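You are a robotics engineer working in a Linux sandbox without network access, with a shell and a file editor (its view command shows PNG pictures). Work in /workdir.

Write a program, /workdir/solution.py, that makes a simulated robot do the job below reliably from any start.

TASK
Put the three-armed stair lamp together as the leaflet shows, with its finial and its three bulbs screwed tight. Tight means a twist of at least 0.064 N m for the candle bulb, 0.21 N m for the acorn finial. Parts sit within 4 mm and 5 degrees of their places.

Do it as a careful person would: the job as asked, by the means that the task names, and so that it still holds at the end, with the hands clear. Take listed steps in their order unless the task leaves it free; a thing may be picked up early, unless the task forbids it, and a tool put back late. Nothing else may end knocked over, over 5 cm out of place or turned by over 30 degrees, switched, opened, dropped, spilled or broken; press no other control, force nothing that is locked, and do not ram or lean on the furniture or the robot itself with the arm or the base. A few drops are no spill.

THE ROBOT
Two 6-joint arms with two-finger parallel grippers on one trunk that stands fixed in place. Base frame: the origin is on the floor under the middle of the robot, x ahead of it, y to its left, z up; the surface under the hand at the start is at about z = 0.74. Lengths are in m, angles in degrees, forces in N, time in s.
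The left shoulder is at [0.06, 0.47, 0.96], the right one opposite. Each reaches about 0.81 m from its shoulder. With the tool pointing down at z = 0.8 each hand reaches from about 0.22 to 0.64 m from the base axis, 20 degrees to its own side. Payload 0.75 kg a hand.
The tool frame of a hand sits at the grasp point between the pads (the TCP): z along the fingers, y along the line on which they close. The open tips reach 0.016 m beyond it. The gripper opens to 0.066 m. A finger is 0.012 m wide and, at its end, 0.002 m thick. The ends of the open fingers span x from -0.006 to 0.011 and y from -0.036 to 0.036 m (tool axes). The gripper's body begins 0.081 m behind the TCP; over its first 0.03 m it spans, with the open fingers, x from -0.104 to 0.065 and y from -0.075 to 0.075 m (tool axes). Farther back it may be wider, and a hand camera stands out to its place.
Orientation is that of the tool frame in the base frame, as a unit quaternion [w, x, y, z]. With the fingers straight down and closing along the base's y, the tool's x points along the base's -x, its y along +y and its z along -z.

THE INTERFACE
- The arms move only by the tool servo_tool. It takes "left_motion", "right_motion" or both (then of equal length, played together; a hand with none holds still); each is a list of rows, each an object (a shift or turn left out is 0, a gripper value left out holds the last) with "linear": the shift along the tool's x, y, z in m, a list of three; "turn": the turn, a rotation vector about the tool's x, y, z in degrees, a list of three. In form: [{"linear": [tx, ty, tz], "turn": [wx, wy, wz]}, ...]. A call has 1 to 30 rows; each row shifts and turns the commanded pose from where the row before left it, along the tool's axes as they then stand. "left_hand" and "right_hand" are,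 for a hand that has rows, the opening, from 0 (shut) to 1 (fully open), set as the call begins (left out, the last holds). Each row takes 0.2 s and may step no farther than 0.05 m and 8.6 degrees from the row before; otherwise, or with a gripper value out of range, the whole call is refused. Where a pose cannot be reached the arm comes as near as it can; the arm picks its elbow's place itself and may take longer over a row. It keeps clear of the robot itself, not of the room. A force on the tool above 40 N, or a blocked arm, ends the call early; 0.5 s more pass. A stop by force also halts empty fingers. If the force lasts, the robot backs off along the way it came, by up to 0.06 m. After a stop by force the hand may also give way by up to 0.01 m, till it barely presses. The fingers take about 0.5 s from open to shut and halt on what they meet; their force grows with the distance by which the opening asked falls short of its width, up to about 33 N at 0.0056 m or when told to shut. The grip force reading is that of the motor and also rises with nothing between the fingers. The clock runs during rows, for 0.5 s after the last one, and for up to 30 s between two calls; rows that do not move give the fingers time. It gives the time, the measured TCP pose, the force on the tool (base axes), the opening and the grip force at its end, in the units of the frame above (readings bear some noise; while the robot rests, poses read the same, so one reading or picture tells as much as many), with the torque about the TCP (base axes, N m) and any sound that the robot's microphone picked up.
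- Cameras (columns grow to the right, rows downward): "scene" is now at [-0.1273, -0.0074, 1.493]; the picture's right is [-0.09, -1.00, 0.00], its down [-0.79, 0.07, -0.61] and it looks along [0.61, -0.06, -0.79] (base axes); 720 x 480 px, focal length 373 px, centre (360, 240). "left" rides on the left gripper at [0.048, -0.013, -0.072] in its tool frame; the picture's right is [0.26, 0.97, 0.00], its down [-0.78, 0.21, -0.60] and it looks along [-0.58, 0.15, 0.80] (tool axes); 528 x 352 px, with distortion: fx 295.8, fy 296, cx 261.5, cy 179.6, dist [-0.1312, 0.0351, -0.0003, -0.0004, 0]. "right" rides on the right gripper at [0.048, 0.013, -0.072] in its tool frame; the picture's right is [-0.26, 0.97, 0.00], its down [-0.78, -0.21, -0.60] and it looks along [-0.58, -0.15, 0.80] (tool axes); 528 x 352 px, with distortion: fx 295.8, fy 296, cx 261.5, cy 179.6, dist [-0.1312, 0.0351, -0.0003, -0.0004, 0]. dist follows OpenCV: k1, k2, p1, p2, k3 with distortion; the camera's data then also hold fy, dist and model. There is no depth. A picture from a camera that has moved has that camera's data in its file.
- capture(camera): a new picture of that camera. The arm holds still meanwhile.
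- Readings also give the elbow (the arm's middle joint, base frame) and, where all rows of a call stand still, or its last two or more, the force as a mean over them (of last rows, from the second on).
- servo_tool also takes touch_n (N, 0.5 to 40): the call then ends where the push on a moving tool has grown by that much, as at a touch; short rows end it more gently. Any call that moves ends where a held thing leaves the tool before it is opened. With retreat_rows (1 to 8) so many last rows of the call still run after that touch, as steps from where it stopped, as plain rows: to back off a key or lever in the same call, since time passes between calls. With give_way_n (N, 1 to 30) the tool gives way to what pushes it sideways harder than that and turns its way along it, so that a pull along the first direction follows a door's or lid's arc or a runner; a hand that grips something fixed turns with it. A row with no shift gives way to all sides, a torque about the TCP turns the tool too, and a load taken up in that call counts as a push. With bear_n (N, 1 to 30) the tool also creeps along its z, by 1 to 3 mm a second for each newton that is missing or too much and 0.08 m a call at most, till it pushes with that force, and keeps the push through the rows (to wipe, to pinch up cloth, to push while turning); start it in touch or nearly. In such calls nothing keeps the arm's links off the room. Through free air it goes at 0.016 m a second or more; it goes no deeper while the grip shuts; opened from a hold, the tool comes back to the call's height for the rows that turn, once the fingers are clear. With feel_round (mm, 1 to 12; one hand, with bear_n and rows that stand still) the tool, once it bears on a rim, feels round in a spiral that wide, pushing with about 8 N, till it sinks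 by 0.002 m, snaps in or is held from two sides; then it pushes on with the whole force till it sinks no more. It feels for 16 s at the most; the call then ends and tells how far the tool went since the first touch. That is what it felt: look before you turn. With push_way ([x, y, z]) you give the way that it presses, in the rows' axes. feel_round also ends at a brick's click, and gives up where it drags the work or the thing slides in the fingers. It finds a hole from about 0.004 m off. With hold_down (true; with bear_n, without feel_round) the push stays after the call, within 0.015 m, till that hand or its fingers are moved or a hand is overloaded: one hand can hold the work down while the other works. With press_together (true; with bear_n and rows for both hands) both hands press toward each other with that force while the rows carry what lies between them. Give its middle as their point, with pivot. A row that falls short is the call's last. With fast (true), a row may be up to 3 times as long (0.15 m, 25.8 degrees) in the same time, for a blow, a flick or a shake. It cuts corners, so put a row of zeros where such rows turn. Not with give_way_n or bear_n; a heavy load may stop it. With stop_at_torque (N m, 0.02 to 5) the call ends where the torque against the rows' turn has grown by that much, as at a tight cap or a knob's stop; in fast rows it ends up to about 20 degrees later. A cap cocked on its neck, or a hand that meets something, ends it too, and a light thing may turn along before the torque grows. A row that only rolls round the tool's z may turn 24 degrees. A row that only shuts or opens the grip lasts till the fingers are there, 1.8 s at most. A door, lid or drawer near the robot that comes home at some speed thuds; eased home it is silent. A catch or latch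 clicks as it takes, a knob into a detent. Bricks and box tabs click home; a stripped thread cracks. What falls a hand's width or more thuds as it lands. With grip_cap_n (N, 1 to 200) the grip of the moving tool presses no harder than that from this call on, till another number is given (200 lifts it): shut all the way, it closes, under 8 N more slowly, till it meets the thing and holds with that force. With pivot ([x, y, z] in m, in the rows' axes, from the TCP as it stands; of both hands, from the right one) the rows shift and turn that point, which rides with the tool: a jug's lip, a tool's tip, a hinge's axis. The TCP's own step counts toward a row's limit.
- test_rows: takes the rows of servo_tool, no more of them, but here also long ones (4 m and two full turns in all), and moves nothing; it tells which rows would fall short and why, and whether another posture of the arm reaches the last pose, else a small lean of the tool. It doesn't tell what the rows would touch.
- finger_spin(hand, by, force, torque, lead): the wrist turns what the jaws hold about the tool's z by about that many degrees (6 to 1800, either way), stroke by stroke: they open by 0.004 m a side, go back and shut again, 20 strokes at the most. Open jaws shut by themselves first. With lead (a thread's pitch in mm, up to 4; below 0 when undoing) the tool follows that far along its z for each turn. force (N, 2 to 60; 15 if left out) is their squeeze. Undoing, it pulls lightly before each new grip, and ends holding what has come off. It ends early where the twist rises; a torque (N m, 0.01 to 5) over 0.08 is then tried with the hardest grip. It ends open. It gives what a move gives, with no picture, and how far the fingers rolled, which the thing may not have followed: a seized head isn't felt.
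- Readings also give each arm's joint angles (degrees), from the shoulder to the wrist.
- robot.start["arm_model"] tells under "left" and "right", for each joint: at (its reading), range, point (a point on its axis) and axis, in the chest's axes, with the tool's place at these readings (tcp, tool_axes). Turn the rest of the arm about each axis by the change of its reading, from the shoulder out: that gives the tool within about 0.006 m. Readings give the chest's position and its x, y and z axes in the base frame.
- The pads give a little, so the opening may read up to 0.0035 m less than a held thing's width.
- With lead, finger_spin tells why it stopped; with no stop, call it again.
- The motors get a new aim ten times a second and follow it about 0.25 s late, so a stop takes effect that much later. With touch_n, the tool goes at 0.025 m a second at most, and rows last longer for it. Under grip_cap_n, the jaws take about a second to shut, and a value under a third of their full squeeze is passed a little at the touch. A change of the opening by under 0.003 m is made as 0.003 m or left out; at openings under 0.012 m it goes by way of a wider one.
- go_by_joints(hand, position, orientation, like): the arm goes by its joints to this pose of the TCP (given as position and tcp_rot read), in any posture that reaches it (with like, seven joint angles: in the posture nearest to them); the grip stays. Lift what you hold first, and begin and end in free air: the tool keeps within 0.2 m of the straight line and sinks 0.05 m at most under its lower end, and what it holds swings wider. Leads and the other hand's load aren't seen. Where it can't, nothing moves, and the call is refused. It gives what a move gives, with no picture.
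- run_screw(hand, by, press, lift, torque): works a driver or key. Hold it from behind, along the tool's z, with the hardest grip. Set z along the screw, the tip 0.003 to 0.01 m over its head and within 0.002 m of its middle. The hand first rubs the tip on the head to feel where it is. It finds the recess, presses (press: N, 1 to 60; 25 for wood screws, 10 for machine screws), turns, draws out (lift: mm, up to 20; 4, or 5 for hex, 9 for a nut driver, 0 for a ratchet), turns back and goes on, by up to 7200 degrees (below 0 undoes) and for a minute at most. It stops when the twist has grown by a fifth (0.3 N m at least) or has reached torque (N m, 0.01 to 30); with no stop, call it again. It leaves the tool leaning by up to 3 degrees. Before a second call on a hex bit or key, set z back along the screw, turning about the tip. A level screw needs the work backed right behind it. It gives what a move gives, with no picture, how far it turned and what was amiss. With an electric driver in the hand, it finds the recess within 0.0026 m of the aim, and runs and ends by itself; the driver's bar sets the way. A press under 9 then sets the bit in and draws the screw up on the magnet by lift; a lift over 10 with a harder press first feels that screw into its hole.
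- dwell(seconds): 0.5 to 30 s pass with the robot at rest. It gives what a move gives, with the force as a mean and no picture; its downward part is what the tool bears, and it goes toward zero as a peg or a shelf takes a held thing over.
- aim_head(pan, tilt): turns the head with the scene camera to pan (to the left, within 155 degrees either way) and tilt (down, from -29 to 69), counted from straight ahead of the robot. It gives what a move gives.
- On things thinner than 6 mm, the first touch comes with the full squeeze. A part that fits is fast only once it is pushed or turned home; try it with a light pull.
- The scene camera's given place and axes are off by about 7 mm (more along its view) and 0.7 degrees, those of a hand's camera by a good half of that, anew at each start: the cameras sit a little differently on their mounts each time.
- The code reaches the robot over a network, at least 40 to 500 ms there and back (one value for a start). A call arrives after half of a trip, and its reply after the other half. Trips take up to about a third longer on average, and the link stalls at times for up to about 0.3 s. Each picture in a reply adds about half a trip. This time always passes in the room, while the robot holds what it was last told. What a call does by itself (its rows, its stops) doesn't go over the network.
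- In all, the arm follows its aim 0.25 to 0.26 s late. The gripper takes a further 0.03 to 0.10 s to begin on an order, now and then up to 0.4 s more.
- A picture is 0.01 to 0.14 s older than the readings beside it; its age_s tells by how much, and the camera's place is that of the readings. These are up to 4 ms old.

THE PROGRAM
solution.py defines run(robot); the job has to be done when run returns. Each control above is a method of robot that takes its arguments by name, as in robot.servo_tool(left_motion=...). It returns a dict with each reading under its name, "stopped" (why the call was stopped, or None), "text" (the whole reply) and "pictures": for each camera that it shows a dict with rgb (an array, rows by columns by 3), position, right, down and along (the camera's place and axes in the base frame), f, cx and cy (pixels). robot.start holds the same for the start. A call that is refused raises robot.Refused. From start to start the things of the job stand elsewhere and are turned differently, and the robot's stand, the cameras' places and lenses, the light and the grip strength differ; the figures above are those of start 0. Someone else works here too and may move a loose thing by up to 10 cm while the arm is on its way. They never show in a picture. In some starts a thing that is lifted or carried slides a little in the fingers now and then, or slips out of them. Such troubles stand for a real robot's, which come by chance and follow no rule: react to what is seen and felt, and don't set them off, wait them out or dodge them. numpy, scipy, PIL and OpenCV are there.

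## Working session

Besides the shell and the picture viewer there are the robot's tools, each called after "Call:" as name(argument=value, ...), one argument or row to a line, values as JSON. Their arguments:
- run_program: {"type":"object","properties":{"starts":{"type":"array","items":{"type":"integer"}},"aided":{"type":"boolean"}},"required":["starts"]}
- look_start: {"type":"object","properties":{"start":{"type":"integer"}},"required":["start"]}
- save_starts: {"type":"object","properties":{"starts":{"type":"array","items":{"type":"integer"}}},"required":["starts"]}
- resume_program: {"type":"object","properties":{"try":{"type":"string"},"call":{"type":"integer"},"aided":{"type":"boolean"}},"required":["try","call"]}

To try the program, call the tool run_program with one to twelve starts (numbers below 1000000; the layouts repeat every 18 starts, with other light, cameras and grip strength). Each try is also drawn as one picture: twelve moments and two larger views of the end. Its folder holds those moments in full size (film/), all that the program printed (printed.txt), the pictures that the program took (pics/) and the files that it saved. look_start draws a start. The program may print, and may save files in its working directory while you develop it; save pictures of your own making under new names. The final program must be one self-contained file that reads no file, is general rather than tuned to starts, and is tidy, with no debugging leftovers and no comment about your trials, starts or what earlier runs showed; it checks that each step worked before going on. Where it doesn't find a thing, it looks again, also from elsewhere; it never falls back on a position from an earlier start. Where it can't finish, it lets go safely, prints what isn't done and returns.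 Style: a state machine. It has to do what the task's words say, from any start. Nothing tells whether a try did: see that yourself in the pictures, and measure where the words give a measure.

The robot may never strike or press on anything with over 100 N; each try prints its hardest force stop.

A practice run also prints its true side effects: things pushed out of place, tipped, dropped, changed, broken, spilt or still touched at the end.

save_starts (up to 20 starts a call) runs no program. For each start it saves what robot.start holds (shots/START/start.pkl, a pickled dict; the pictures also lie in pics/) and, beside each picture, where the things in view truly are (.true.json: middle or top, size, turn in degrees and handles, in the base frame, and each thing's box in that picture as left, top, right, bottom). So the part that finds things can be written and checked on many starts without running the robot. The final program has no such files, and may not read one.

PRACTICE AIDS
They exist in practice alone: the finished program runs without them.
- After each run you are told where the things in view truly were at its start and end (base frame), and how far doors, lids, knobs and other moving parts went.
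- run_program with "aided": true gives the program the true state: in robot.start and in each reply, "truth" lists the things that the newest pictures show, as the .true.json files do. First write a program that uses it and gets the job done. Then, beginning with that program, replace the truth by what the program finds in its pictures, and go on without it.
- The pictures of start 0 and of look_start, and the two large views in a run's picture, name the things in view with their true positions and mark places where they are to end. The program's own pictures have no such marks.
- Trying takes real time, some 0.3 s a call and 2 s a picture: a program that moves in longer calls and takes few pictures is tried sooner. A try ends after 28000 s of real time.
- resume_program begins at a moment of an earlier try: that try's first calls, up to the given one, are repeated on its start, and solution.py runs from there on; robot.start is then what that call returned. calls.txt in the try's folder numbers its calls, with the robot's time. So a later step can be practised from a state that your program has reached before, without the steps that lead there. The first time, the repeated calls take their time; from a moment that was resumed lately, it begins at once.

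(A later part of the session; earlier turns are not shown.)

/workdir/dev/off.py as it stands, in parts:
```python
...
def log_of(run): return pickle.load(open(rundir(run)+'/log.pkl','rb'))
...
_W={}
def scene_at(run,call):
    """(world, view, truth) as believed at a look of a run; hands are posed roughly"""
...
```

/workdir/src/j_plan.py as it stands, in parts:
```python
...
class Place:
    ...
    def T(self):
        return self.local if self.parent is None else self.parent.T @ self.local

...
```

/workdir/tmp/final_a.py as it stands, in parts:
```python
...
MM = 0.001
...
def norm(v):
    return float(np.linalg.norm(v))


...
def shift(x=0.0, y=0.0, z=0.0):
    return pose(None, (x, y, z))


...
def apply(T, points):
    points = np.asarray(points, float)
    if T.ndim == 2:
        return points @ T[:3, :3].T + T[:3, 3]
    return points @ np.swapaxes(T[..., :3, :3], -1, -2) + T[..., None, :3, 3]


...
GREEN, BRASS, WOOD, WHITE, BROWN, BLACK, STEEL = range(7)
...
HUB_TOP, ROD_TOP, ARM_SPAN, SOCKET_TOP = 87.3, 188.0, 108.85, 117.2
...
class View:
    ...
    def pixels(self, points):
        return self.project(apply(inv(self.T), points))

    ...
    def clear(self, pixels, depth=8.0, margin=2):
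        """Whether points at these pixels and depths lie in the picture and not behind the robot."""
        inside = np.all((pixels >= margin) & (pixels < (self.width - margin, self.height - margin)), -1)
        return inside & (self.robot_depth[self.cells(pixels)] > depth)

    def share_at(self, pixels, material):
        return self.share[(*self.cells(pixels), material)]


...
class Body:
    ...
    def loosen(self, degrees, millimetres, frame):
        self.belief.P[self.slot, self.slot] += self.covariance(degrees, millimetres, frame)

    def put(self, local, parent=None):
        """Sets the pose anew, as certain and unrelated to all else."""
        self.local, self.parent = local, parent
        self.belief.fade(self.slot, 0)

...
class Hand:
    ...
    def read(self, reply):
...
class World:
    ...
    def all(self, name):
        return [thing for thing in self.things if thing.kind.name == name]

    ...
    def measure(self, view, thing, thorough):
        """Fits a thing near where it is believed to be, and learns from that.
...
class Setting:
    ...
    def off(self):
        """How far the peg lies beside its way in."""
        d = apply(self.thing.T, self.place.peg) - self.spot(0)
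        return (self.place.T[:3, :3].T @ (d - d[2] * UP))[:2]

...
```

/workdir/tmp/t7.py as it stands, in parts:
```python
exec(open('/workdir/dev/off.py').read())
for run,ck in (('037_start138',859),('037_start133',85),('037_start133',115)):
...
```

View /workdir/tmp/a.png

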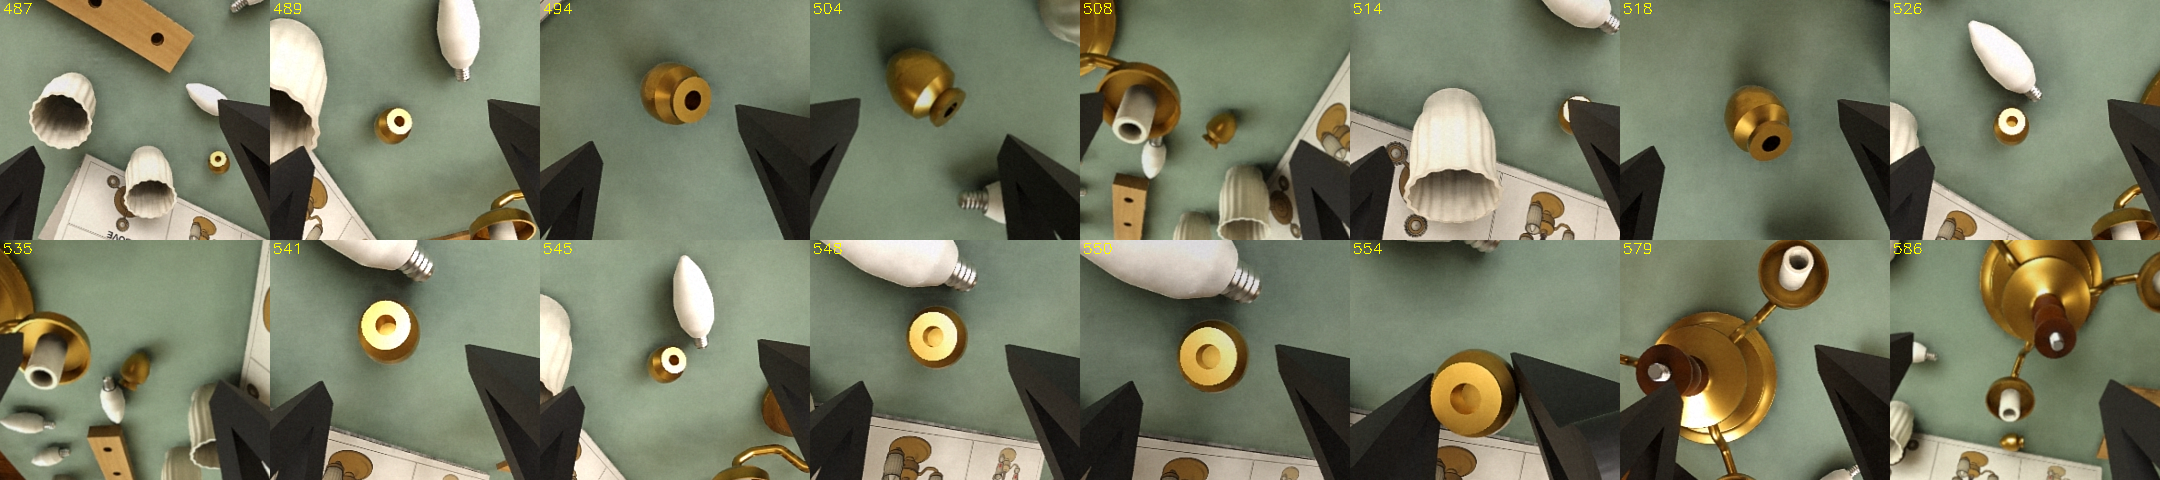

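```bash
cd /workdir && cat src/d_parts.py src/f_belief.py
```

```text
# ---------------------------------------------------------------- the parts (sizes in mm)

HUB_TOP, ROD_TOP, ARM_SPAN, SOCKET_TOP = 87.3, 188.0, 108.85, 117.2
SLOTS = [rz(k * 2 * np.pi / 3) for k in range(3)]
BULB_HOLES = [shift(x * MM) for x in (-70, 0, 70)]
ARM_POCKETS = [shift(x * MM, -49.8 * MM) for x in (-80, 0, 80)]
YAWS = 24


def foot_solids():
    solids = [Lathe([(0, 0), (70, 0), (70, 7.1), (56, 15.4), (21.9, 25.6), (14.8, 38.4), (14.3, 47.8), (12.4, 54.2),
                     (29.1, 54.9), (37.9, 61.1), (37.9, HUB_TOP), (0, HUB_TOP)], BRASS, sides=64)]
    for T in SLOTS:
        for top, beyond in ((HUB_TOP, 37.9), (HUB_TOP + 30, 58)):
            solids += [Block((12.7, 28.7), (-8, 8), (64, top), BRASS, T, hollow=True),
                       Block((26.7, beyond), (-4.8, 4.8), (75.4, top), BRASS, T, hollow=True)]
    return solids + [Lathe([(0, 85), (3.8, 85), (3.8, 186.5), (2.8, ROD_TOP), (0, ROD_TOP)], STEEL)]


def arm_solids():
    """The origin is the middle of the socket's top; the square block lies toward -x."""
    bend = [(-82.3, -35.4), (-60.5, -35.4), (-42, -58.6), (-16.3, -59.8), (-1.1, -51.7), (0, -39.5)]
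    return [Block((-96, -80.3), (-7.8, 7.8), (-50.7, -29.9), BRASS), *tube(bend, 4.1, BRASS),
            Lathe([(0, -39.5), (5, -39.5), (10.6, -31.5), (26.8, -30), (26.8, -21.3), (25, -21.3), (25, -29),
                   (0, -29)], BRASS),
            Lathe([(0, -30), (10.6, -30), (10.6, 0), (6.3, 0), (6.3, -15), (0, -15)], WHITE)]


def cover_solids():
    return [Lathe([(4.3, 0), (39, 0), (39, 4.5), (30, 7.1), (12.4, 15), (12.7, 24.3), (10.9, 28), (4.3, 28)], BRASS,
                  sides=64)]


def column_solids():
    return [Lathe([(4.3, 0), (13.9, 0), (13.9, 3.4), (9.5, 10.4), (12.6, 34), (8.5, 50.6), (13, 55.7), (13.8, 60),
                   (4.3, 60)], BROWN)]


def finial_solids():
    return [Lathe([(0, 14), (4.3, 14), (4.3, 0), (9.7, 0), (9.7, 3.8), (6.6, 5.8), (13.3, 10.1), (14.4, 17.5),
                   (12.9, 26.1), (8, 33.7), (0, 38)], BRASS)]


def bulb_solids():
    return [Lathe([(0, 0), (3.5, 0), (5.4, 1.6), (5.4, 14.6), (0, 14.6)], STEEL),
            Lathe([(0, 13.6), (7.9, 13.6), (12.3, 23.3), (13.5, 35.7), (12.9, 43.7), (8.8, 60.4), (2, 71.6), (0, 74)],
                  WHITE)]


def shade_solids():
    outside = [(22.8, 0), (23.3, 10), (27.5, 22.4), (29, 34.2), (28.6, 53.2), (27.2, 64.9), (29.5, 80)]
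    return [Lathe(outside + [(r - 2.7, z) for r, z in outside[::-1]], WHITE)]


def bulb_holder_solids():
    return [Block((-100, 100), (-22, 22), (0, 20), WOOD)] + [Bore(6.5, 5, 20, WOOD, T) for T in BULB_HOLES]


def arm_holder_solids():
    solids = [Block((-118, 118), (-69, 69), (0, 6.7), WOOD)]
    for T in ARM_POCKETS:
        solids += [Block((-15.1, 15.1), (-15.1, 15.1), (5.7, 34.1), WOOD, T),
                   Block((-9, 9), (-9, 9), (12, 34.1), WOOD, T, hollow=True),
                   Block((-9, 9), (-9, 9), (12, 43), WOOD, T, hollow=True),
                   Block((-6.1, 6.1), (52.9, 65.1), (5.7, 11.4), WOOD, T)]
    return solids


def leaflet_solids():
    """The origin is the middle of the lower front edge; the sheet leans toward +x."""
    return [Wedge((0, 193, -210, 210, 0), (149, 193, -210, 210, 262), WHITE)]


def finger_solids():
    half = FULL_OPENING / MM / 2
    return [Wedge((-21.1, 19.8, half + 4.9, half + 24.6, -40), (-1.7, 8.2, half - 0.26, half + 1.32, 16), BLACK),
            Wedge((-21.1, 19.8, -half - 24.6, -half - 4.9, -40), (-1.7, 8.2, -half - 1.32, -half + 0.26, 16), BLACK)]


def resting(shape, up):
    """The pose on the table in which this direction of the shape points up, its middle over the origin."""
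    T = pose(exp(swing(up, UP))) @ shift(*-shape.centre)
    return shift(z=-apply(T, shape.point)[:, 2].min()) @ T


class Kind:
    """A sort of thing: its shape, the ways in which it rests, and the grasps that suit it.

    Each hold gives a height on the thing's axis, how far beyond the TCP that point lies, the width there (all mm),
    and the least and greatest tilt of the hand from the axis (degrees). An arm can also be held by its block,
    even askew, for the pads then turn it square.
    A screwed part needs a torque, and sinks by its thread, a lead for each turn.
    """

    def __init__(self, name, solids, count, grid=1.0, ups=(UP,), holds=(), squeeze=200, is_round=True,
                 torque=0.0, lead=0.0, thread=0.0, roughness=0.15):
        self.name, self.count, self.is_round, self.squeeze = name, count, is_round, squeeze
        self.torque, self.lead, self.thread = torque, lead, thread * MM
        self.shape = Shape(solids, grid * MM, roughness * MM)
        self.material = np.bincount(self.shape.material).argmax()
        self.rests = [resting(self.shape, up) for up in ups]
        self.is_part = bool(holds)
        self.choose_probes()
        self.yaw_step = np.clip(10 * MM / self.shape.radius, 4 * DEG, 20 * DEG)
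        rows = [(0, 0, height, 0, 0, depth, width, 11, pitch, yaw, 0) for height, depth, width, least, most in holds
                for pitch in np.arange(-135, 136, 7.5) if least <= abs(pitch) <= most
                for yaw in np.arange(YAWS) * 360 / YAWS]
        if name == 'arm':
            rows += [(-88.1, 0, -34.5, 3.2, 0, 14, 15.6, leeway, pitch, 180 * (pitch > 0), skew)
                     for leeway, skew in ((11, 0), (5, 0), (6, 6), (6, -6))
                     for pitch in (5, 10, 15, 20, 25, -25, -30, -35)]
        rows = np.reshape(rows, (-1, 11)) * np.r_[[MM] * 8, [DEG] * 3]
        self.points, self.width, self.leeway, self.pitch, self.yaw, self.skew = rows[:, :3], *rows[:, 6:].T
        self.squared = np.arange(len(rows))
        for row in np.flatnonzero(self.skew):
            self.squared[row] = np.flatnonzero((self.pitch == self.pitch[row]) & (self.skew == 0))[-1]
        self.opening = np.minimum(self.width + 2 * self.leeway, FULL_OPENING)
        self.grasps = rx(self.skew) @ tool_facing(self.yaw, self.pitch)
        self.grasps[:, :3, 3] = self.points - np.einsum('nij,nj->ni', self.grasps[:, :3, :3], rows[:, 3:6])

    def choose_probes(self):
        """Points whose colours tell of the thing; one of them, the mark, is tried first."""
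        coloured = np.flatnonzero(self.shape.skin_material != STEEL)[:120]
        around = self.shape.skin[coloured, None] + np.mgrid[-2:3, -2:3, -2:3].reshape(3, -1).T * MM
        self.probes = around[np.arange(len(around)), np.argmin(self.shape.distance(around), 1)]
        self.probe_material = self.shape.skin_material[coloured]
        self.probe_weight = np.full(len(coloured), 1 / len(coloured))
        self.mark = self.probes[np.argmin(np.linalg.norm(self.probes - self.shape.centre, axis=1))]
        if self.name in ('arm', 'shade'):
            self.mark = np.array([-88, 0, -35] if self.name == 'arm' else [0, 0, 40]) * MM
        if self.name == 'leaflet':
            border = [(y, 0.0) for y in np.linspace(-0.2, 0.2, 14)]
            border += [(y, z) for y in (-0.21, 0.21) for z in np.linspace(0.02, 0.24, 8)]
            sheet = np.array([(0.568 * z, y, z) for y, z in border])
            inward = unit(np.array([(0.568 * (z == 0), -y * (z > 0), z == 0) for y, z in border]))
            self.probes = np.vstack([sheet + k * MM * inward for k in (6, 14, -6, -14)])
            self.probe_material, self.probe_weight = WHITE, np.repeat([1, 1, -1, -1], len(sheet)) / len(self.probes)
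            self.mark = self.probes.mean(0)

    def yaws(self, rest):
        """The turns about the upright in which a rest looks different."""
        if self.is_round and lean(rest) < 1 * DEG:
            return [0.0]
        least, most = {'leaflet': (-32, 33), 'foot': (0, 120), 'bulb holder': (0, 180)}.get(self.name, (0, 360))
        return np.arange(least * DEG, most * DEG, self.yaw_step)

    def rest_error(self, degrees, millimetres, propped):
        """Turns and shifts by which a thing may differ from a rest, given those in the table's plane."""
        tilt, height = {'arm': (8, 6), 'bulb': (2, 1), 'finial': (8, 1), 'leaflet': (1, 1)}.get(self.name, (0.15, 0.2))
        if propped:
            tilt, height, millimetres = 10, 6, millimetres + 3
        return np.r_[np.array([tilt, tilt, degrees]) * DEG, np.array([millimetres, millimetres, height]) * MM]

    def stable_rests(self):
        """The rests in which a thing of this kind can be left on the table."""
        return self.rests[{'finial': slice(2), 'shade': slice(2), 'arm': slice(1, 3)}.get(self.name, slice(1))]


def catalogue():
    side, nearly_side = (-1, 0, 0), (-1, 0, 0.07)
    fallen = [(x, sign * y, z) for x, y, z in ((0.04, 0.82, 0.57), (0.2, 0.98, 0), (0.21, 0.77, -0.6))
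              for sign in (1, -1)]
    kinds = [
        Kind('leaflet', leaflet_solids(), 1, grid=6, is_round=False, roughness=3),
        Kind('arm holder', arm_holder_solids(), 1, grid=2, is_round=False),
        Kind('bulb holder', bulb_holder_solids(), 1, grid=2, is_round=False),
        Kind('foot', foot_solids(), 1, grid=1.5, holds=[(104, 8, 7.6, 30, 60)], is_round=False),
        Kind('shade', shade_solids(), 3, ups=(UP, nearly_side), holds=[(66, 4, 58, 0, 45), (45, 4, 58, 30, 135)],
             squeeze=16, roughness=0.8),
        Kind('arm', arm_solids(), 3, ups=(UP, *fallen), holds=[(-10, 7, 21.2, 0, 75)], is_round=False),
        Kind('cover', cover_solids(), 1, holds=[(23, 9.5, 25, 0, 45)]),
        Kind('bulb', bulb_solids(), 3, ups=(nearly_side,), holds=[(36, 9, 27, 0, 135)], squeeze=16,
             torque=0.064, lead=2.54, thread=7.6),
        Kind('column', column_solids(), 1, ups=(UP, side), holds=[(48, 2, 27, 0, 30), (34, 9, 25, 30, 135)]),
        Kind('finial', finial_solids(), 1, ups=(side, UP, (-0.84, 0, -0.54)), holds=[(18, 9, 28.6, 0, 135)],
             torque=0.21, lead=1.25, thread=8.0)]
    return {kind.name: kind for kind in kinds}


# ---------------------------------------------------------------- what is believed, and how firmly

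class Belief:
    """A Kalman filter over the errors of arms, cameras and things. Each owner has six entries in it."""

    SIZE = 6 * 32

    def __init__(self):
        self.owners = []
        self.P = np.zeros((self.SIZE, self.SIZE))

    def enrol(self, owner):
        self.owners.append(owner)
        return slice(6 * len(self.owners) - 6, 6 * len(self.owners))

    def surprise(self, H, values, noise):
        return float(values @ np.linalg.solve(H @ self.P @ H.T + noise, values))

    def update(self, H, values, noise):
        HP = H @ self.P
        gain = np.linalg.solve(HP @ H.T + noise, HP).T
        self.P -= gain @ HP
        self.P = (self.P + self.P.T) / 2
        for owner, step in zip(self.owners, (gain @ values).reshape(-1, 6)):
            owner.correct(step)

    def fade(self, slot, kept):
        self.P[slot] *= kept
        self.P[:, slot] *= kept


class Angles:
    """Errors of an arm's six joints."""

    def __init__(self, belief, degrees):
        self.belief, self.slot = belief, belief.enrol(self)
        self.value, self.variance = np.zeros(6), np.diag((np.array(degrees) * DEG) ** 2)
        belief.P[self.slot, self.slot] = self.variance

    def correct(self, step):
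        self.value = self.value + step

    def fade(self, kept):
        self.value = self.value * kept
        self.belief.fade(self.slot, kept)
        self.belief.P[self.slot, self.slot] += (1 - kept ** 2) * self.variance


class Body:
    """Something with an uncertain pose on a parent: a hand, another body, or None for the room."""

    def __init__(self, belief, local, parent=None):
        self.belief, self.slot = belief, belief.enrol(self)
        self.local, self.parent = local, parent

    @property
    def T(self):
        return self.local if self.parent is None else self.parent.T @ self.local

    def jacobian(self):
        """Its small step in the base frame, per entry of the belief."""
        J = np.zeros((6, Belief.SIZE)) if self.parent is None else self.parent.jacobian()
        J[:, self.slot] += adjoint(self.T)
        return J

    def against(self, other):
        """Its small step in its own frame as seen from another, per entry of the belief."""
        return adjoint(inv(self.T)) @ (self.jacobian() - (0 if other is None else other.jacobian()))

    def correct(self, step):
        self.local = self.local @ twist(step)

    def covariance(self, degrees, millimetres, frame):
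        """The covariance, in its own frame, of turns and shifts of these sizes along a frame's axes."""
        root = adjoint(inv(self.T) @ frame) * np.r_[np.ones(3) * degrees * DEG, np.ones(3) * millimetres * MM]
        return root @ root.T

    def loosen(self, degrees, millimetres, frame):
        self.belief.P[self.slot, self.slot] += self.covariance(degrees, millimetres, frame)

    def put(self, local, parent=None):
        """Sets the pose anew, as certain and unrelated to all else."""
        self.local, self.parent = local, parent
        self.belief.fade(self.slot, 0)

    def pass_to(self, parent):
        """Changes the parent; the pose and what is known about it stay."""
        J, P, T = self.against(parent), self.belief.P, self.T
        P[self.slot] = J @ P
        P[:, self.slot] = P @ J.T
        self.local, self.parent = T if parent is None else inv(parent.T) @ T, parent

    def pull(self, goal, degrees, millimetres, frame, other=None):
        """Takes in that it lies at the goal pose, this closely along a frame's axes, as seen from another."""
        error = np.r_[np.ones(3) * degrees * DEG, np.ones(3) * millimetres * MM]
        H = adjoint(inv(frame) @ self.T) @ self.against(other)
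        self.belief.update(H, untwist(inv(frame) @ goal @ inv(self.T) @ frame), np.diag(error ** 2))


class Thing(Body):
    """A part of the lamp, a holder or the leaflet."""

    def __init__(self, belief, kind):
        super().__init__(belief, np.eye(4))
        self.kind, self.shape = kind, kind.shape
        self.known = self.checked = self.done = False
        self.misses = self.troubles = self.turns = 0
        self.seat = self.grip = None

    @property
    def place(self):
        return Place(self.local, self.parent, self.seat.depth if self.seat else 0.0, gate=0.0)

    @property
    def in_lamp(self):
        return self.known and self.seat is not None and self.seat.in_lamp

    @property
    def is_loose(self):
        return self.kind.is_part and self.kind.name != 'foot' and not self.in_lamp

    @property
    def may_lie_otherwise(self):
        """Whether it is a small part on the table, whose ends and rests look alike from some sides."""
        return self.seat is None and self.kind.name in ('finial', 'column', 'bulb')

    @property
    def doubtful(self):
        """Whether it needs a close look: a part that has had none, or a thing that pictures keep missing."""
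        return (self.kind.is_part and not self.checked) or (self.misses >= 3 and not self.in_lamp)

    @property
    def spins_idly(self):
        """Whether a screwed part has been given far more turns than its thread has."""
        return (self.turns - 2.5) * self.kind.lead * MM > 1.5 * self.kind.thread

    @property
    def held_firmly(self):
        """Whether it is a lamp arm held by the flats of its block, where it can sink but not turn."""
        return self.grip is not None and self.grip[0] < -60 * MM

    def take_seat(self, off=np.eye(4)):
        """Takes it that the thing stands in its seat, or just this far off it."""
        self.put(self.seat.local @ off, self.seat.parent)
        self.loosen(0.5, 0.5, self.T)

    def plays(self):
        """Covariances of ever larger moves that it may have made unnoticed."""
        if self.held_firmly:
            return [self.covariance(0, size * UP, self.T) for size in (0.5, 2, 5)]
        if self.grip is not None:
            frame = pose(self.parent.T[:3, :3], apply(self.T, self.grip))
            return [self.covariance(size * np.array([0.4, 1, 0.4]), size * np.array([0.4, 0.1, 0.4]), frame)
                    for size in (2, 6, 15)]
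        if self.kind.name in ('foot', 'arm holder', 'bulb holder'):
            return [self.covariance(1.5 * size * UP, size * (1 - UP), self.level_frame) for size in (1, 4)]
        if self.done:
            swings = [self.covariance(size * UP, 0, self.parent.T) for size in (2, 5) if self.kind.name == 'arm']
            return [self.covariance(0.5, 0.5, self.level_frame) + swing for swing in [0] + swings]
        return [self.covariance(degrees, millimetres, self.level_frame)
                for degrees, millimetres in ((1, 1), (np.array([3, 3, 6]), 4))]

    @property
    def middle(self):
        return apply(self.T, self.shape.centre)

    @property
    def level_frame(self):
        return shift(*self.middle)
```

```bash
cd /workdir && cat src/e_view.py
```

```text
# ---------------------------------------------------------------- pictures

# Colours against that of the table: material, share, then mean and spread of log(r/g), log(b/g) and log(g).
PALETTE = [(GREEN, 3.0, (0, 0, -0.1), (0.04, 0.06, 0.4)),
           (BRASS, 1.0, (0.42, -0.85, -0.3), (0.15, 0.35, 0.6)),
           (BRASS, 0.1, (0.15, -0.3, 0.4), (0.08, 0.2, 0.15)),
           (WOOD, 0.5, (0.42, -0.35, -0.2), (0.08, 0.12, 0.4)),
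           (WHITE, 1.0, (0.12, 0.1, 0.25), (0.05, 0.08, 0.3)),
           (BROWN, 0.6, (0.78, -0.55, -1.5), (0.17, 0.4, 0.45)),
           (BLACK, 1.0, (0.1, 0.15, -1.3), (0.07, 0.1, 0.45))]


def table_colour(rgb):
    """Median colour of the green table top, or None where too little of it shows."""
    v = cv2.blur(rgb, (5, 5))[::4, ::4].reshape(-1, 3) + 1.0
    a, b = np.log(v[:, 0] / v[:, 1]), np.log(v[:, 2] / v[:, 1])
    green = (v[:, 1] > 60) & (v[:, 1] < 235) & (a < 0.01) & (a > -0.4) & (b < 0.05) & (b > -0.4) & (a + b < -0.14)
    return np.median(v[green], 0) if green.mean() > 0.02 else None


def material_shares(colour):
    """For each pixel and material, how well the colour speaks for it, from 0 to 1."""
    r, g, b = cv2.split(colour + np.float32(0.03))
    features = np.log(r / g), np.log(b / g), np.log(g)
    share = np.zeros(g.shape + (7,), np.float32)
    for material, weight, mean, spread in PALETTE:
        miss = sum(((f - m) / s) ** 2 for f, m, s in zip(features, mean, spread))
        share[..., material] += weight / float(np.prod(spread)) * np.exp(-0.5 * miss)
    share /= share.sum(2, keepdims=True) + 1e-3
    share[..., STEEL] = 1 - share[..., GREEN] - 0.5 * share[..., BRASS]
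    share[..., [BRASS, WOOD]] += 0.4 * share[..., [WOOD, BRASS]]
    share[..., BRASS] += 0.4 * share[..., BROWN]
    return share


class View:
    """One picture with its camera: lens, pose T in the base frame, and what each pixel is made of."""

    def __init__(self, picture, T, table):
        self.rgb = np.ascontiguousarray(picture['rgb'])
        self.height, self.width = self.rgb.shape[:2]
        self.focal = np.array([picture['f'], picture.get('fy', picture['f'])])
        self.middle = np.array([picture['cx'], picture['cy']]) - 0.5
        self.dist = np.array(picture.get('dist', np.zeros(5)), float)
        self.T = T
        colour = cv2.GaussianBlur(self.rgb.astype(np.float32), (0, 0), 0.7) / np.float32(table)
        r, g, b = cv2.split(colour)
        self.signal = cv2.merge([(r + g + b) / 3, 2.0 * (r - g), 1.2 * (g - b)])
        self.share = material_shares(colour)
        self.robot_depth = np.full((self.height, self.width), 9, np.float32)

    def project(self, points):
        """Pixels of points given in the camera's frame."""
        xy = points[..., :2] / np.maximum(points[..., 2:], 0.005)
        k1, k2, p1, p2, _ = self.dist
        x, y = xy[..., 0], xy[..., 1]
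        r2 = np.minimum(x * x + y * y, 2.5)
        bend = 1 + r2 * (k1 + k2 * r2)
        return self.middle + self.focal * np.stack([x * bend + 2 * p1 * x * y + p2 * (r2 + 2 * x * x),
                                                    y * bend + 2 * p2 * x * y + p1 * (r2 + 2 * y * y)], -1)

    def pixels(self, points):
        return self.project(apply(inv(self.T), points))

    def rays(self, pixels):
        """Directions in the base frame through these pixels."""
        seen = (np.asarray(pixels, float) - self.middle) / self.focal
        xy = seen
        for _ in range(6):
            r2 = np.sum(xy * xy, -1, keepdims=True)
            xy = seen / (1 + r2 * (self.dist[0] + self.dist[1] * r2))
        return unit(np.concatenate([xy, np.ones_like(xy[..., :1])], -1) @ self.T[:3, :3].T)

    def on_level(self, pixels, z):
        """Where the rays through these pixels meet the level plane at height z."""
        rays = self.rays(pixels)
        return self.T[:3, 3] + rays * ((z - self.T[2, 3]) / np.minimum(rays[..., 2:], -1e-3))

    def covered_by(self, points, grow):
        """The pixels of a convex piece given by its corners in the base frame, and its least depth."""
        points = apply(inv(self.T), points)
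        points = points[points[:, 2] > 0.004]
        covered = np.zeros((self.height, self.width), np.uint8)
        if len(points) >= 3:
            outline = cv2.convexHull(np.clip(np.rint(self.project(points)), -9999, 9999).astype(np.int32))
            cv2.fillConvexPoly(covered, outline, 1)
            cv2.polylines(covered, [outline], True, 1, 1 + 2 * grow)
        return covered > 0, np.float32(points[:, 2].min(initial=9))

    def hide_behind(self, points, grow):
        """Notes a convex piece of the robot."""
        covered, depth = self.covered_by(points, grow)
        np.minimum(self.robot_depth, depth, out=self.robot_depth, where=covered)

    def cells(self, pixels):
        return (np.clip(np.rint(pixels[..., 1]), 0, self.height - 1).astype(int),
                np.clip(np.rint(pixels[..., 0]), 0, self.width - 1).astype(int))

    def clear(self, pixels, depth=8.0, margin=2):
        """Whether points at these pixels and depths lie in the picture and not behind the robot."""
        inside = np.all((pixels >= margin) & (pixels < (self.width - margin, self.height - margin)), -1)
        return inside & (self.robot_depth[self.cells(pixels)] > depth)

    def share_at(self, pixels, material):
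        return self.share[(*self.cells(pixels), material)]


# ---------------------------------------------------------------- fitting shapes to pictures

class Contour:
    """The edges of a shape that a view should show, and where the picture has them."""

    def __init__(self, view, shape, T, others=(), spacing=3.0):
        self.view, self.shape = view, shape
        local = inv(view.T) @ T
        eye = inv(local)[:3, 3]
        a = np.sum(shape.face_a * (eye - shape.point), 1)
        b = np.sum(shape.face_b * (eye - shape.point), 1)
        rim = (a * b < 0) & shape.convex
        index = np.flatnonzero(rim | (shape.sharp & (a > 0) & (b > 0)))
        points = apply(local, shape.point[index])
        pixels = view.project(points)
        keep = view.clear(pixels, points[:, 2], 3) & (points[:, 2] > 0.02)
        index, pixels = index[keep], pixels[keep]
        outward = unit(shape.face_a[index] + shape.face_b[index])
        lifted = shape.point[index] + 0.3 * MM * outward
        keep = ~shape.blocks(lifted, eye)
        for other, place in others:
            into = inv(place) @ T
            keep[keep] = ~other.blocks(apply(into, lifted[keep]), apply(into, eye), 2.5 * MM)
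        spacing = np.clip(0.2 * view.focal[0] * shape.radius / norm(eye - shape.centre), 1.5, spacing)
        cells = (pixels[keep] // spacing).astype(int) @ [1, 1000]
        chosen = np.flatnonzero(keep)[np.unique(cells, return_index=True)[1]]
        self.index = index[chosen]
        self.point, self.rim, self.material = shape.point[self.index], rim[self.index], shape.material[self.index]
        self.depth = apply(local, self.point)[:, 2]
        pixels = pixels[chosen]
        run = unit(view.project(apply(local, self.point + 0.1 * MM * shape.tangent[self.index])) - pixels)
        out = view.project(apply(local, self.point + 0.1 * MM * outward[chosen])) - pixels
        self.normal = run[:, ::-1] * [1, -1]
        self.normal *= np.where(np.sum(self.normal * out, 1) < 0, -1, 1)[:, None]
        self.found = pixels
        self.weight = np.zeros(len(pixels))

    def __len__(self):
        return len(self.point)

    def search(self, T, reach):
        """Looks across each edge, up to reach pixels either way, for the likeliest change of colour."""
        view = self.view
        pixels = view.pixels(apply(T, self.point))
        offsets = np.arange(-int(np.ceil(reach)) - 2, int(np.ceil(reach)) + 3)
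        line = pixels[:, None] + offsets[:, None] * self.normal[:, None]
        signal = cv2.remap(view.signal, line.astype(np.float32), None, cv2.INTER_LINEAR, None, cv2.BORDER_REPLICATE)
        change = np.linalg.norm(signal[:, 2:] - signal[:, :-2], axis=2)
        before, here, after = change[:, :-2], change[:, 1:-1], change[:, 2:]
        peak = (here >= before) & (here > after)
        at = offsets[2:-2] + 0.5 * (after - before) / np.maximum(2 * here - before - after, 1e-6) * peak
        contrast = here / (0.25 + signal[:, 2:-2, 0])
        own = view.share_at(line, self.material[:, None])
        inner, outer = np.maximum(own[:, :-4], own[:, 1:-3]), own[:, 4:]
        likely = np.where(self.rim[:, None], (0.15 + 0.85 * inner) * (1 - 0.5 * outer),
                          0.1 + 0.5 * np.minimum(inner, outer))
        quality = peak * likely * contrast ** 2 / (contrast ** 2 + 0.1 ** 2)
        quality *= view.clear(line[:, 2:-2], self.depth[:, None])
        best = np.argmax(quality * np.exp(-0.5 * (at / (0.7 * reach)) ** 2), 1)
        rows = np.arange(len(self))
        self.found = pixels + (at[rows, best] * peak[rows, best])[:, None] * self.normal
        self.weight = quality[rows, best]

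    def misses(self, T):
        return np.sum((self.view.pixels(apply(T, self.point)) - self.found) * self.normal, 1)

    def flow(self, T):
        """How each edge's pixel moves as the shape takes a small step in its own frame: (n, 2, 6)."""
        here = self.view.pixels(apply(T, self.point))
        by_shift = np.stack([self.view.pixels(apply(T, self.point + 1e-5 * e)) - here for e in np.eye(3)], 2) / 1e-5
        return np.concatenate([np.cross(self.point[:, None], by_shift), by_shift], 2)

    def slopes(self, T):
        return np.einsum('ni,nik->nk', self.normal, self.flow(T))

    def doubt(self, T, spread):
        """How many pixels the edges may be off, for a pose of this covariance."""
        slopes = self.slopes(T)
        return float(np.sqrt(np.percentile(np.sum(slopes @ spread * slopes, 1), 85)))

    def support(self, T):
        """Share of the expected edges that the picture bears out, from 0 to 1."""
        allowed = np.hypot(1.2, self.shape.roughness * self.view.focal[0] / np.median(self.depth))
        self.search(T, min(2 * allowed, 8))
        met = np.minimum(self.weight / np.where(self.rim, 0.4, 0.3), 1) * np.exp(-0.5 * (self.misses(T) / allowed) ** 2)
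        worth = np.where(self.rim, 1.0, 0.4)
        return float(met @ worth / worth.sum())

    def outline_score(self, T, steps_tried, width):
        """For each small step of the pose: how much more of the shape's colour lies inside its rim than outside."""
        rim = np.flatnonzero(self.rim & (self.material != STEEL))
        rim = rim[::1 + len(rim) // 120]
        pixels = self.view.pixels(apply(T, self.point[rim])) + np.einsum('nik,sk->sni', self.flow(T)[rim], steps_tried)
        inside, outside = (self.view.share_at(pixels + way * self.normal[rim], self.material[rim])
                           for way in (-width, width))
        return np.sum((inside * (1 - 0.7 * outside)) * self.view.clear(pixels, self.depth[rim]), 1) / max(len(rim), 1)


class Fit:
    """The pose near a guess at which a shape's edges best meet those of a picture.

    The guess has the covariance spread, in the shape's frame. The picture alone says: rows @ step = values.
    """

    LEAST_EDGES = 12

    def __init__(self, view, shape, guess, spread, others, is_round=False, begin=None):
        self.view, self.shape, self.guess, self.is_round = view, shape, guess, is_round
        self.step = np.zeros(6) if begin is None else begin
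        self.support, self.edges, self.surprise, self.propped = 0.0, 0, 0.0, False
        firmness = np.linalg.inv(spread + 1e-12 * np.eye(6))
        reach = None
        for _ in range(3):
            self.contour = Contour(view, shape, self.T, others)
            if len(self.contour) < self.LEAST_EDGES:
                return
            reach = reach or np.clip(2.5 * self.contour.doubt(self.T, spread), 3, 8)
            before = view.pixels(apply(self.T, self.contour.point))
            for _ in range(3):
                self.contour.search(self.T, reach)
                for _ in range(2):
                    H, g = self.normal_equations(max(0.7, reach / 4))
                    self.step = self.step - np.linalg.solve(H + firmness, g + firmness @ self.step)
                reach = max(2.5, 0.7 * reach)
            if np.abs(view.pixels(apply(self.T, self.contour.point)) - before).max() < 1.5:
                break
        self.support, self.edges = self.contour.support(self.T), len(self.contour)
        self.surprise = float(self.step @ firmness @ self.step)
        H, g = self.normal_equations(0.7)
        strength, axes = np.linalg.eigh(H)
        useful = strength > 1.0
        self.rows = np.sqrt(strength[useful])[:, None] * axes.T[useful]
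        self.values = self.rows @ self.step - axes.T[useful] @ g / np.sqrt(strength[useful])

    @property
    def T(self):
        return self.guess @ twist(self.step)

    def normal_equations(self, scale):
        misses, slopes = self.contour.misses(self.T), self.contour.slopes(self.T)
        if self.is_round:
            slopes[:, 2] = 0
        weight = self.contour.weight / (1 + (misses / scale) ** 2) / scale ** 2
        return slopes.T @ (slopes * weight[:, None]), slopes.T @ (weight * misses)

    def noise(self):
        """Covariance of the values: pixel noise, and the part of the error that no number of edges takes away."""
        seen = apply(self.T, self.contour.point)
        middle = seen.mean(0)
        size = np.sqrt(2 * np.mean(np.sum((seen - middle) ** 2, 1)))
        distance = norm(middle - self.view.T[:3, 3])
        blur = self.shape.roughness + 0.25 * distance / self.view.focal[0]
        frame = along(middle - self.view.T[:3, 3], middle)
        spread = self.rows @ adjoint(inv(self.T) @ frame) * (blur * np.array([1.5 / size, 1.5 / size, 0.7 / size,
                                                                              1, 1, distance / size]))
        return np.eye(len(self.rows)) + spread @ spread.T


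def pocket_turn(view, T):
    """By what angle the pockets of a foot at pose T seem turned, and how far that outdoes all other angles."""
    across, outward = np.linspace(-7, 7, 6), np.linspace(14, 27.5, 6)
    border = ([(12.7, y, 1, 0) for y in across] + [(x, 8 * way, 0, -way) for x in outward for way in (1, -1)]
              + [(x, 4.8 * way, 0, -way) for x in (30.5, 33, 35.5) for way in (1, -1)])
    x, y, dx, dy = np.transpose(border)
    turns = np.arange(-60, 60) * DEG
    frames = T @ rz(turns)[:, None] @ np.array(SLOTS)
    sides = [view.pixels(apply(frames, np.c_[x + k * dx, y + k * dy, HUB_TOP + 0 * x] * MM)) for k in (1.5, -1.5)]
    inside, outside = (view.signal[(*view.cells(pixels), 0)] for pixels in sides)
    darker = (outside - inside) / (outside + inside + 0.1)
    seen = view.clear(sides[0], norm(T[:3, 3] - view.T[:3, 3]))
    score = np.sum(seen * np.minimum(np.maximum(darker, -0.4 * darker), 0.2), (1, 2)) / (seen.sum((1, 2)) + 20)
    best = np.argmax(score)
    return turns[best], score[best] - score[np.abs(wrap(3 * (turns - turns[best]))) > 36 * DEG].max()


def best_fit(view, shape, guess, spread, others, is_round, rng):
    """A Fit that, where the guess is vague, first tries many poses by colour."""
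    contour = Contour(view, shape, guess, others)
    if len(contour) < Fit.LEAST_EDGES:
        return None
    doubt = contour.doubt(guess, spread)
    beginnings = [np.zeros(6)]
    if doubt > 2.5:
        root = np.linalg.cholesky(spread + 1e-12 * np.eye(6))
        flow = contour.flow(guess)[::1 + len(contour) // 20]
        draws = 1.2 * rng.standard_normal((int(min(4000, 100 * doubt)), 6))
        score = contour.outline_score(guess, draws @ root.T, np.clip(doubt / 3, 2, 4)) - 0.004 * np.sum(draws ** 2, 1)
        for _ in range(3):
            best = draws[np.argmax(score)]
            score[np.linalg.norm(flow @ root @ (draws - best).T, axis=1).mean(0) < 5] = -1
            for size in (min(0.5, 4 / doubt), min(0.3, 2 / doubt)):
                near = np.vstack([best, best + size * rng.standard_normal((200, 6))])
                best = near[np.argmax(contour.outline_score(guess, near @ root.T, 2) - 0.004 * np.sum(near ** 2, 1))]
            beginnings.append(root @ best)
    fits = [Fit(view, shape, guess, spread, others, is_round, begin) for begin in beginnings]
    return max(fits, key=lambda fit: fit.support * min(1, fit.edges / len(contour) + 0.2) - 0.004 * fit.surprise)
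```

```bash
cd /workdir && cat dev/off.py && sed -n 1,110p src/j_plan.py && cat runs/039*211*/printed.txt 2>/dev/null | head -40; ls -d runs/* 2>/dev/null | tail -3; ls
```

```text
# exec this: offline access to the sources and to checkpoints.  job=load('016_start39',170)
import glob,pickle,io,sys,types,time
exec(''.join(open(f).read() for f in sorted(glob.glob('/workdir/src/*.py'))))
np.set_printoptions(precision=2,suppress=True,linewidth=200)
def say(*a): print(*[np.round(w,2) if isinstance(w,(float,np.ndarray)) else w for w in a])
def note_fit(*a): pass
def truth_near(*a): return ''
Setting.say=lambda *a: None
KINDS=catalogue(); FINGERS=Shape(finger_solids())
def rundir(run): return glob.glob(f'/workdir/runs/*{run}')[-1]
def log_of(run): return pickle.load(open(rundir(run)+'/log.pkl','rb'))
def load(run,call):
    class U(pickle.Unpickler):
        def persistent_load(self,k): return None if k[0]=='robot' else FINGERS if k[0]=='fingers' else KINDS[k[1]] if k[0]=='kind' else KINDS[k[1]].shape
        def find_class(self,module,name): return globals()[name] if name in globals() and not module.startswith(('numpy','builtins')) else super().find_class(module,name)
    return U(open(f'{rundir(run)}/ckpt_{call}.pkl','rb')).load()

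NAMES = {'lamp foot': 'foot', 'lamp arm': 'arm', 'fluted shade': 'shade', 'hub cover': 'cover', 'turned column': 'column',
         'candle bulb': 'bulb', 'acorn finial': 'finial', 'bulb holder': 'bulb holder', 'arm holder': 'arm holder',
         'leaflet': 'leaflet'}


def pic_files(run):
    import os
    d=rundir(run); L=log_of(run)
    return dict(zip([i+1 for i,c in enumerate(L['calls']) if c[0]=='capture'],[f for f in sorted(glob.glob(d+'/pics/*.png'),key=lambda f:int(os.path.basename(f).split('_')[0])) if not os.path.basename(f).startswith('000')]))

_W={}
def scene_at(run,call):
    """(world, view, truth) as believed at a look of a run; hands are posed roughly"""
    import copy
    L=log_of(run); n=next(n for n in L['notes'] if n[0]=='look' and n[1]==call); files=pic_files(run)
    class R: start=L['start']; Refused=Exception
    global catalogue
    catalogue=lambda: KINDS
    if run not in _W: _W[run]=World(R)
    w=_W[run]
    def view_of(n):
        cam=n[2]; p=dict(L['calls'][n[1]-1][2]['pictures'][cam]); p['rgb']=cv2.imread(files[n[1]])[:,:,::-1]
        c=table_colour(p['rgb']); v=View(p,n[3],np.array([137.,150,124]) if c is None else c); return v
    if w.table_sides is None: w.find_table(view_of(next(n for n in L['notes'] if n[0]=='look')))
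    r=next(c[2] for c in L['calls'][:call][::-1] if c[0]!='capture' and not isinstance(c[2],str))
    for h,(T,o,off) in zip(w.hands,n[5]):
        h.read(r); h.offset.value=off.copy(); h.play.value*=0; h.base.local=np.eye(4); h.base.local=T@inv(h.T)
    v=view_of(n); v.camera=w.eye if n[2]=='scene' else w.hands[n[2]=='right'].camera
    v.camera.local=inv(v.camera.parent.T)@v.T
    w.belief.P*=0
    for t in w.things: t.known=False; t.put(np.eye(4))
    for i,name,T,o in n[4]: w.things[i].known=True; w.things[i].put(T)
    v.camera.loosen(0.3,2,v.T)
    w.mask_robot(v)
    return w,v,L['calls'][call-1][2].get('truth',[])

def draw(v,shape,T,im,col):
    for x,y in Contour(v,shape,T,(),spacing=3).found: im[int(y+.5),int(x+.5)]=col

def montage(ims,cols,scale=1,path='/workdir/tmp/a.png'):
    h,w=max(i.shape[0] for i in ims),max(i.shape[1] for i in ims); rows=-(-len(ims)//cols); out=np.zeros((rows*h,cols*w,3),np.uint8)
    for k,i in enumerate(ims): out[k//cols*h:k//cols*h+i.shape[0],k%cols*w:k%cols*w+i.shape[1]]=i
    cv2.imwrite(path,cv2.resize(out[:,:,::-1],None,fx=scale,fy=scale,interpolation=cv2.INTER_AREA if scale<1 else cv2.INTER_CUBIC))


# ---------------------------------------------------------------- choosing grasps and places

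STANDOFF = 50 * MM
BLOCK_CORNER = np.array([-96, 7.8, -50.7]) * MM
CORNER_FIRST = np.array([-9, -9, 0]) * DEG
HALF_IN = 12 * MM
TIPPED_OUT = shift(-65 * MM, 0, -18 * MM) @ ry(64 * DEG) @ shift(88 * MM, 0, 40 * MM)


class Place:
    """Where a thing is, or is to be: a pose on a parent, which it enters from above by depth.

    The fit is close over the last stretch, named gate; peg is the point of the thing that must find the way in.
    """

    def __init__(self, local, parent=None, depth=0.0, gate=None, peg=(0, 0, 0), cost=0.0):
        self.local, self.parent, self.depth, self.peg, self.cost = local, parent, depth, np.array(peg, float), cost
        self.gate = depth if gate is None else gate
        self.mouth = self.peg + self.gate * UP
        self.clear_height = max(depth, 15 * MM) + 25 * MM

    @property
    def T(self):
        return self.local if self.parent is None else self.parent.T @ self.local

    @property
    def in_lamp(self):
        return self.parent is not None and self.parent.kind.is_part

    @property
    def snug(self):
        """Whether it is a pocket of the hub, which a block has to enter corner first."""
        return self.peg.any() and self.depth > HALF_IN

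    @property
    def tipped(self):
        """The pose, in the place's frame, in which a block begins to enter."""
        return moved(turned(np.eye(4), CORNER_FIRST, self.peg), (self.depth - 2 * MM) * UP)

    def error(self, thing):
        """How far the peg of a thing is from where it should be."""
        return apply(inv(self.T) @ thing.T, self.peg) - self.peg


def holder_places(holder):
    if holder.kind.name == 'bulb holder':
        return [Place(T @ shift(z=6.5 * MM), holder, 13.5 * MM) for T in BULB_HOLES]
    return [Place(T @ shift(0, 90.5 * MM, 75 * MM) @ rz(np.pi / 2) @ ry(2.8 * DEG), holder, 6 * MM, peg=BLOCK_CORNER)
            for T in ARM_POCKETS]


def lamp_places(name, parent):
    """The places in the lamp for a kind of part, on the foot or on an arm."""
    if name == 'arm':
        return [Place(T @ shift(ARM_SPAN * MM, 0, SOCKET_TOP * MM), parent, 20.8 * MM, peg=BLOCK_CORNER) for T in SLOTS]
    if name == 'bulb':
        return [Place(shift(z=-14 * MM), parent, 14 * MM)]
    if name == 'shade':
        return [Place(shift(z=-29 * MM), parent, 89 * MM, 7.7 * MM)]
    height = HUB_TOP + {'cover': 0, 'column': 28, 'finial': 88}[name]
    return [Place(shift(z=height * MM), parent, (ROD_TOP - height) * MM)]


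def free_places(world, thing):
    """The places for a thing, in the lamp and in its holder, that no other has taken."""
    name = thing.kind.name
    places = [place for holder in world.all(name + ' holder') if holder.known for place in holder_places(holder)]
    if name in ('bulb', 'shade'):
        places += [place for arm in world.all('arm') if arm.in_lamp for place in lamp_places(name, arm)]
    elif name in ('arm', 'cover', 'column', 'finial'):
        places += [place for foot in world.all('foot') if foot.known for place in lamp_places(name, foot)]
    others = [other for other in world.all(name) if other.known and other is not thing]
    return [place for place in places if all(gap(place.T, other.T)[0] > 25 * MM for other in others)]


def find_seat(world, thing):
    """Notes the place, if any, in which a thing is seen to stand, and lets it ride with that."""
    thing.seat = None
    for place in free_places(world, thing):
        off, peg = inv(place.T) @ thing.T, place.error(thing)
        if norm(peg[:2]) < 12 * MM and -8 * MM < peg[2] < place.depth + 8 * MM and lean(off) < 25 * DEG:
            if thing.kind.is_round or abs(heading(off[:3, 0])) < 20 * DEG:
                thing.seat = place
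    thing.pass_to(thing.seat.parent if thing.seat else None)


def strain(q, at_need=False):
    """How awkward postures are for fine work: stretched out, with a straight wrist, or twisted."""
    stretched, straight = np.maximum(55 * DEG - q[..., 2], 0), np.maximum(28 * DEG - np.abs(q[..., 4]), 0)
    cost = (stretched / (14 * DEG)) ** 2 + (straight / (8 * DEG)) ** 2 + 4 * (q[..., 4] < 0)
    cost += (q[..., 3] / (90 * DEG)) ** 2 + 0.3 * (q[..., 5] / np.pi) ** 2
    return np.where(within_limits(q, at_need) & (np.abs(q[..., 4]) > (10 if at_need else 12) * DEG), cost, np.inf)


def upright_frame(thing, T):
    """The pose of a round thing spun so that its y axis is level; that of another thing as it is."""
    if not thing.kind.is_round or abs(T[2, 2]) > 0.9:
        return T
    return T @ rz(np.arctan2(-T[2, 1], -T[2, 0]))


def on_block(grasps):
    """Whether these poses of the tool, in the frame of a lamp arm, hold it by its block."""
    return grasps[..., 0, 3] < -60 * MM


def backed(grasps, distance):
    """Grasps drawn back from the thing: along the fingers, or from a block toward its top."""
Setback: the fingers did not close on the arm as they should.
Setback: the fingers did not close on the arm as they should.
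Setback: the right arm did not get where it was sent: stopped (right hand): the held thing left the tool; the commanded pose is now the measured one.
Setback: the right arm cannot follow that path.
Setback: the finial lies otherwise than it seemed.
Setback: the finial lies otherwise than it seemed.
Setback: the finial does not seem to sit in its place.
Setback: the left hand has run into something.
Setback: the left hand has run into something.
Setback: the left hand has run into something.
Setback: the left hand has run into something.
Setback: the left hand has run into something.
Setback: the left hand has run into something.
Setback: the shade does not find its way in.
The lamp is together.
runs/039_start209
runs/039_start210
runs/039_start211
build.sh
dev
exp
pics
runs
shots
solution.py
src
src_bak_ctx13
src_bak_ctx14
src_bak_ctx15
src_bak_ctx16
src_bak_ctx17
start0
tmp
```

```bash
cd /workdir && cat > dev/brown.py <<'EOF'
# colour under the finial's silhouette: true finial on the rod / anywhere vs. column top taken for it
import sys
exec(open('/workdir/dev/off.py').read())
rows=[]
for d in sorted(glob.glob('/workdir/runs/'+sys.argv[1])):
    run=d.split('/')[-1]; L=log_of(run)
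    looks=[n for n in L['notes'] if n[0]=='look' and n[2]!='scene']
    for n in looks:
        names={name:(i,T,o) for i,name,T,o in n[4]}
        if 'column' not in names or 'finial' not in names: continue
        col=names['column'][1]; fin=names['finial'][1]
        if abs(col[2,3]-0.855)>0.01: continue
        top=col[:3,3]+[0,0,0.06]
        eye=n[3][:3,3]
        if norm(eye-top)>0.33: continue
        on=norm(fin[:3,3]-top)<0.012
        far=norm(fin[:3,3]-top)>0.08
        if not(on or far): continue
        if on and np.random.rand()>0.15: continue
        w,v,truth=scene_at(run,n[1])
        f=w.all('finial')[0]; foot=w.all('foot')[0]
        px=v.pixels(top[None])
        if not v.clear(px,norm(eye-top),20)[0]: continue
        def brown(T):
            p=v.pixels(apply(T,f.kind.probes)); return float(v.share_at(p,BROWN).mean()), float((v.share_at(p,BRASS)-0.4*v.share_at(p,BROWN)).mean())
        if on:
            print(run,n[1],'ON ',np.round(brown(f.T),2),names['finial'][2])
        else:
            out=[]
            for z in (4,-6):
                f.put(foot.T@shift(z=(HUB_TOP+88+z)*MM)); f.loosen(0.5,(0.5,0.5,4),f.T)
                r=w.measure(v,f,True); out.append((r,np.round(brown(f.T),2),round((f.T[2,3]-top[2])/MM)))
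            print(run,n[1],'OFF',out)
    _W.clear()
EOF
timeout 560 python3 dev/brown.py '038_start14[4-9]' 2>&1 | cut -c1-170 | awk '{print}' | head -90
```

```text
038_start144 479 OFF [(None, array([0.24, 0.02]), 2), (None, array([0.43, 0.01]), -8)]
038_start144 484 OFF [(True, array([0.79, 0.06]), -10), (True, array([0.79, 0.05]), -11)]
038_start144 983 ON  [0.13 0.86] True
038_start145 396 OFF [(False, array([0.16, 0.04]), 3), (None, array([0.37, 0.03]), -7)]
038_start145 401 OFF [(None, array([0.32, 0.04]), 3), (True, array([0.79, 0.07]), -17)]
038_start145 453 ON  [0.02 0.88] True
038_start145 462 ON  [0.01 0.88] True
038_start145 772 ON  [0.05 0.9 ] True
038_start145 779 ON  [0.   0.57] None
038_start146 452 OFF [(False, array([0.23, 0.05]), 3), (False, array([0.43, 0.04]), -7)]
038_start146 457 OFF [(True, array([0.78, 0.07]), -11), (True, array([0.8 , 0.07]), -13)]
038_start146 528 ON  [0.03 0.89] True
038_start146 598 ON  [0.03 0.9 ] True
038_start146 718 ON  [0.13 0.44] True
038_start146 853 ON  [0.24 0.66] True
038_start147 378 OFF [(False, array([0.26, 0.03]), 3), (True, array([0.74, 0.05]), -21)]
038_start147 383 OFF [(True, array([0.83, 0.05]), -12), (True, array([0.83, 0.05]), -12)]
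038_start147 459 ON  [0.03 0.9 ] True
038_start147 516 ON  [0.04 0.88] True
038_start147 979 ON  [0.09 0.84] True
038_start148 393 OFF [(False, array([0.23, 0.18]), 2), (False, array([0.46, 0.13]), -8)]
038_start148 398 OFF [(True, array([0.78, 0.08]), -10), (True, array([0.77, 0.08]), -10)]
038_start148 512 ON  [0.03 0.9 ] True
038_start148 517 ON  [0.01 0.91] True
038_start148 530 ON  [0.02 0.93] True
038_start148 1070 ON  [0.09 0.84] True
038_start149 421 OFF [(True, array([0.13, 0.33]), 10), (False, array([0.19, 0.17]), -7)]
038_start149 426 OFF [(None, array([0.  , 0.03]), 3), (None, array([0.02, 0.14]), -7)]
038_start149 525 ON  [0.03 0.91] True
```

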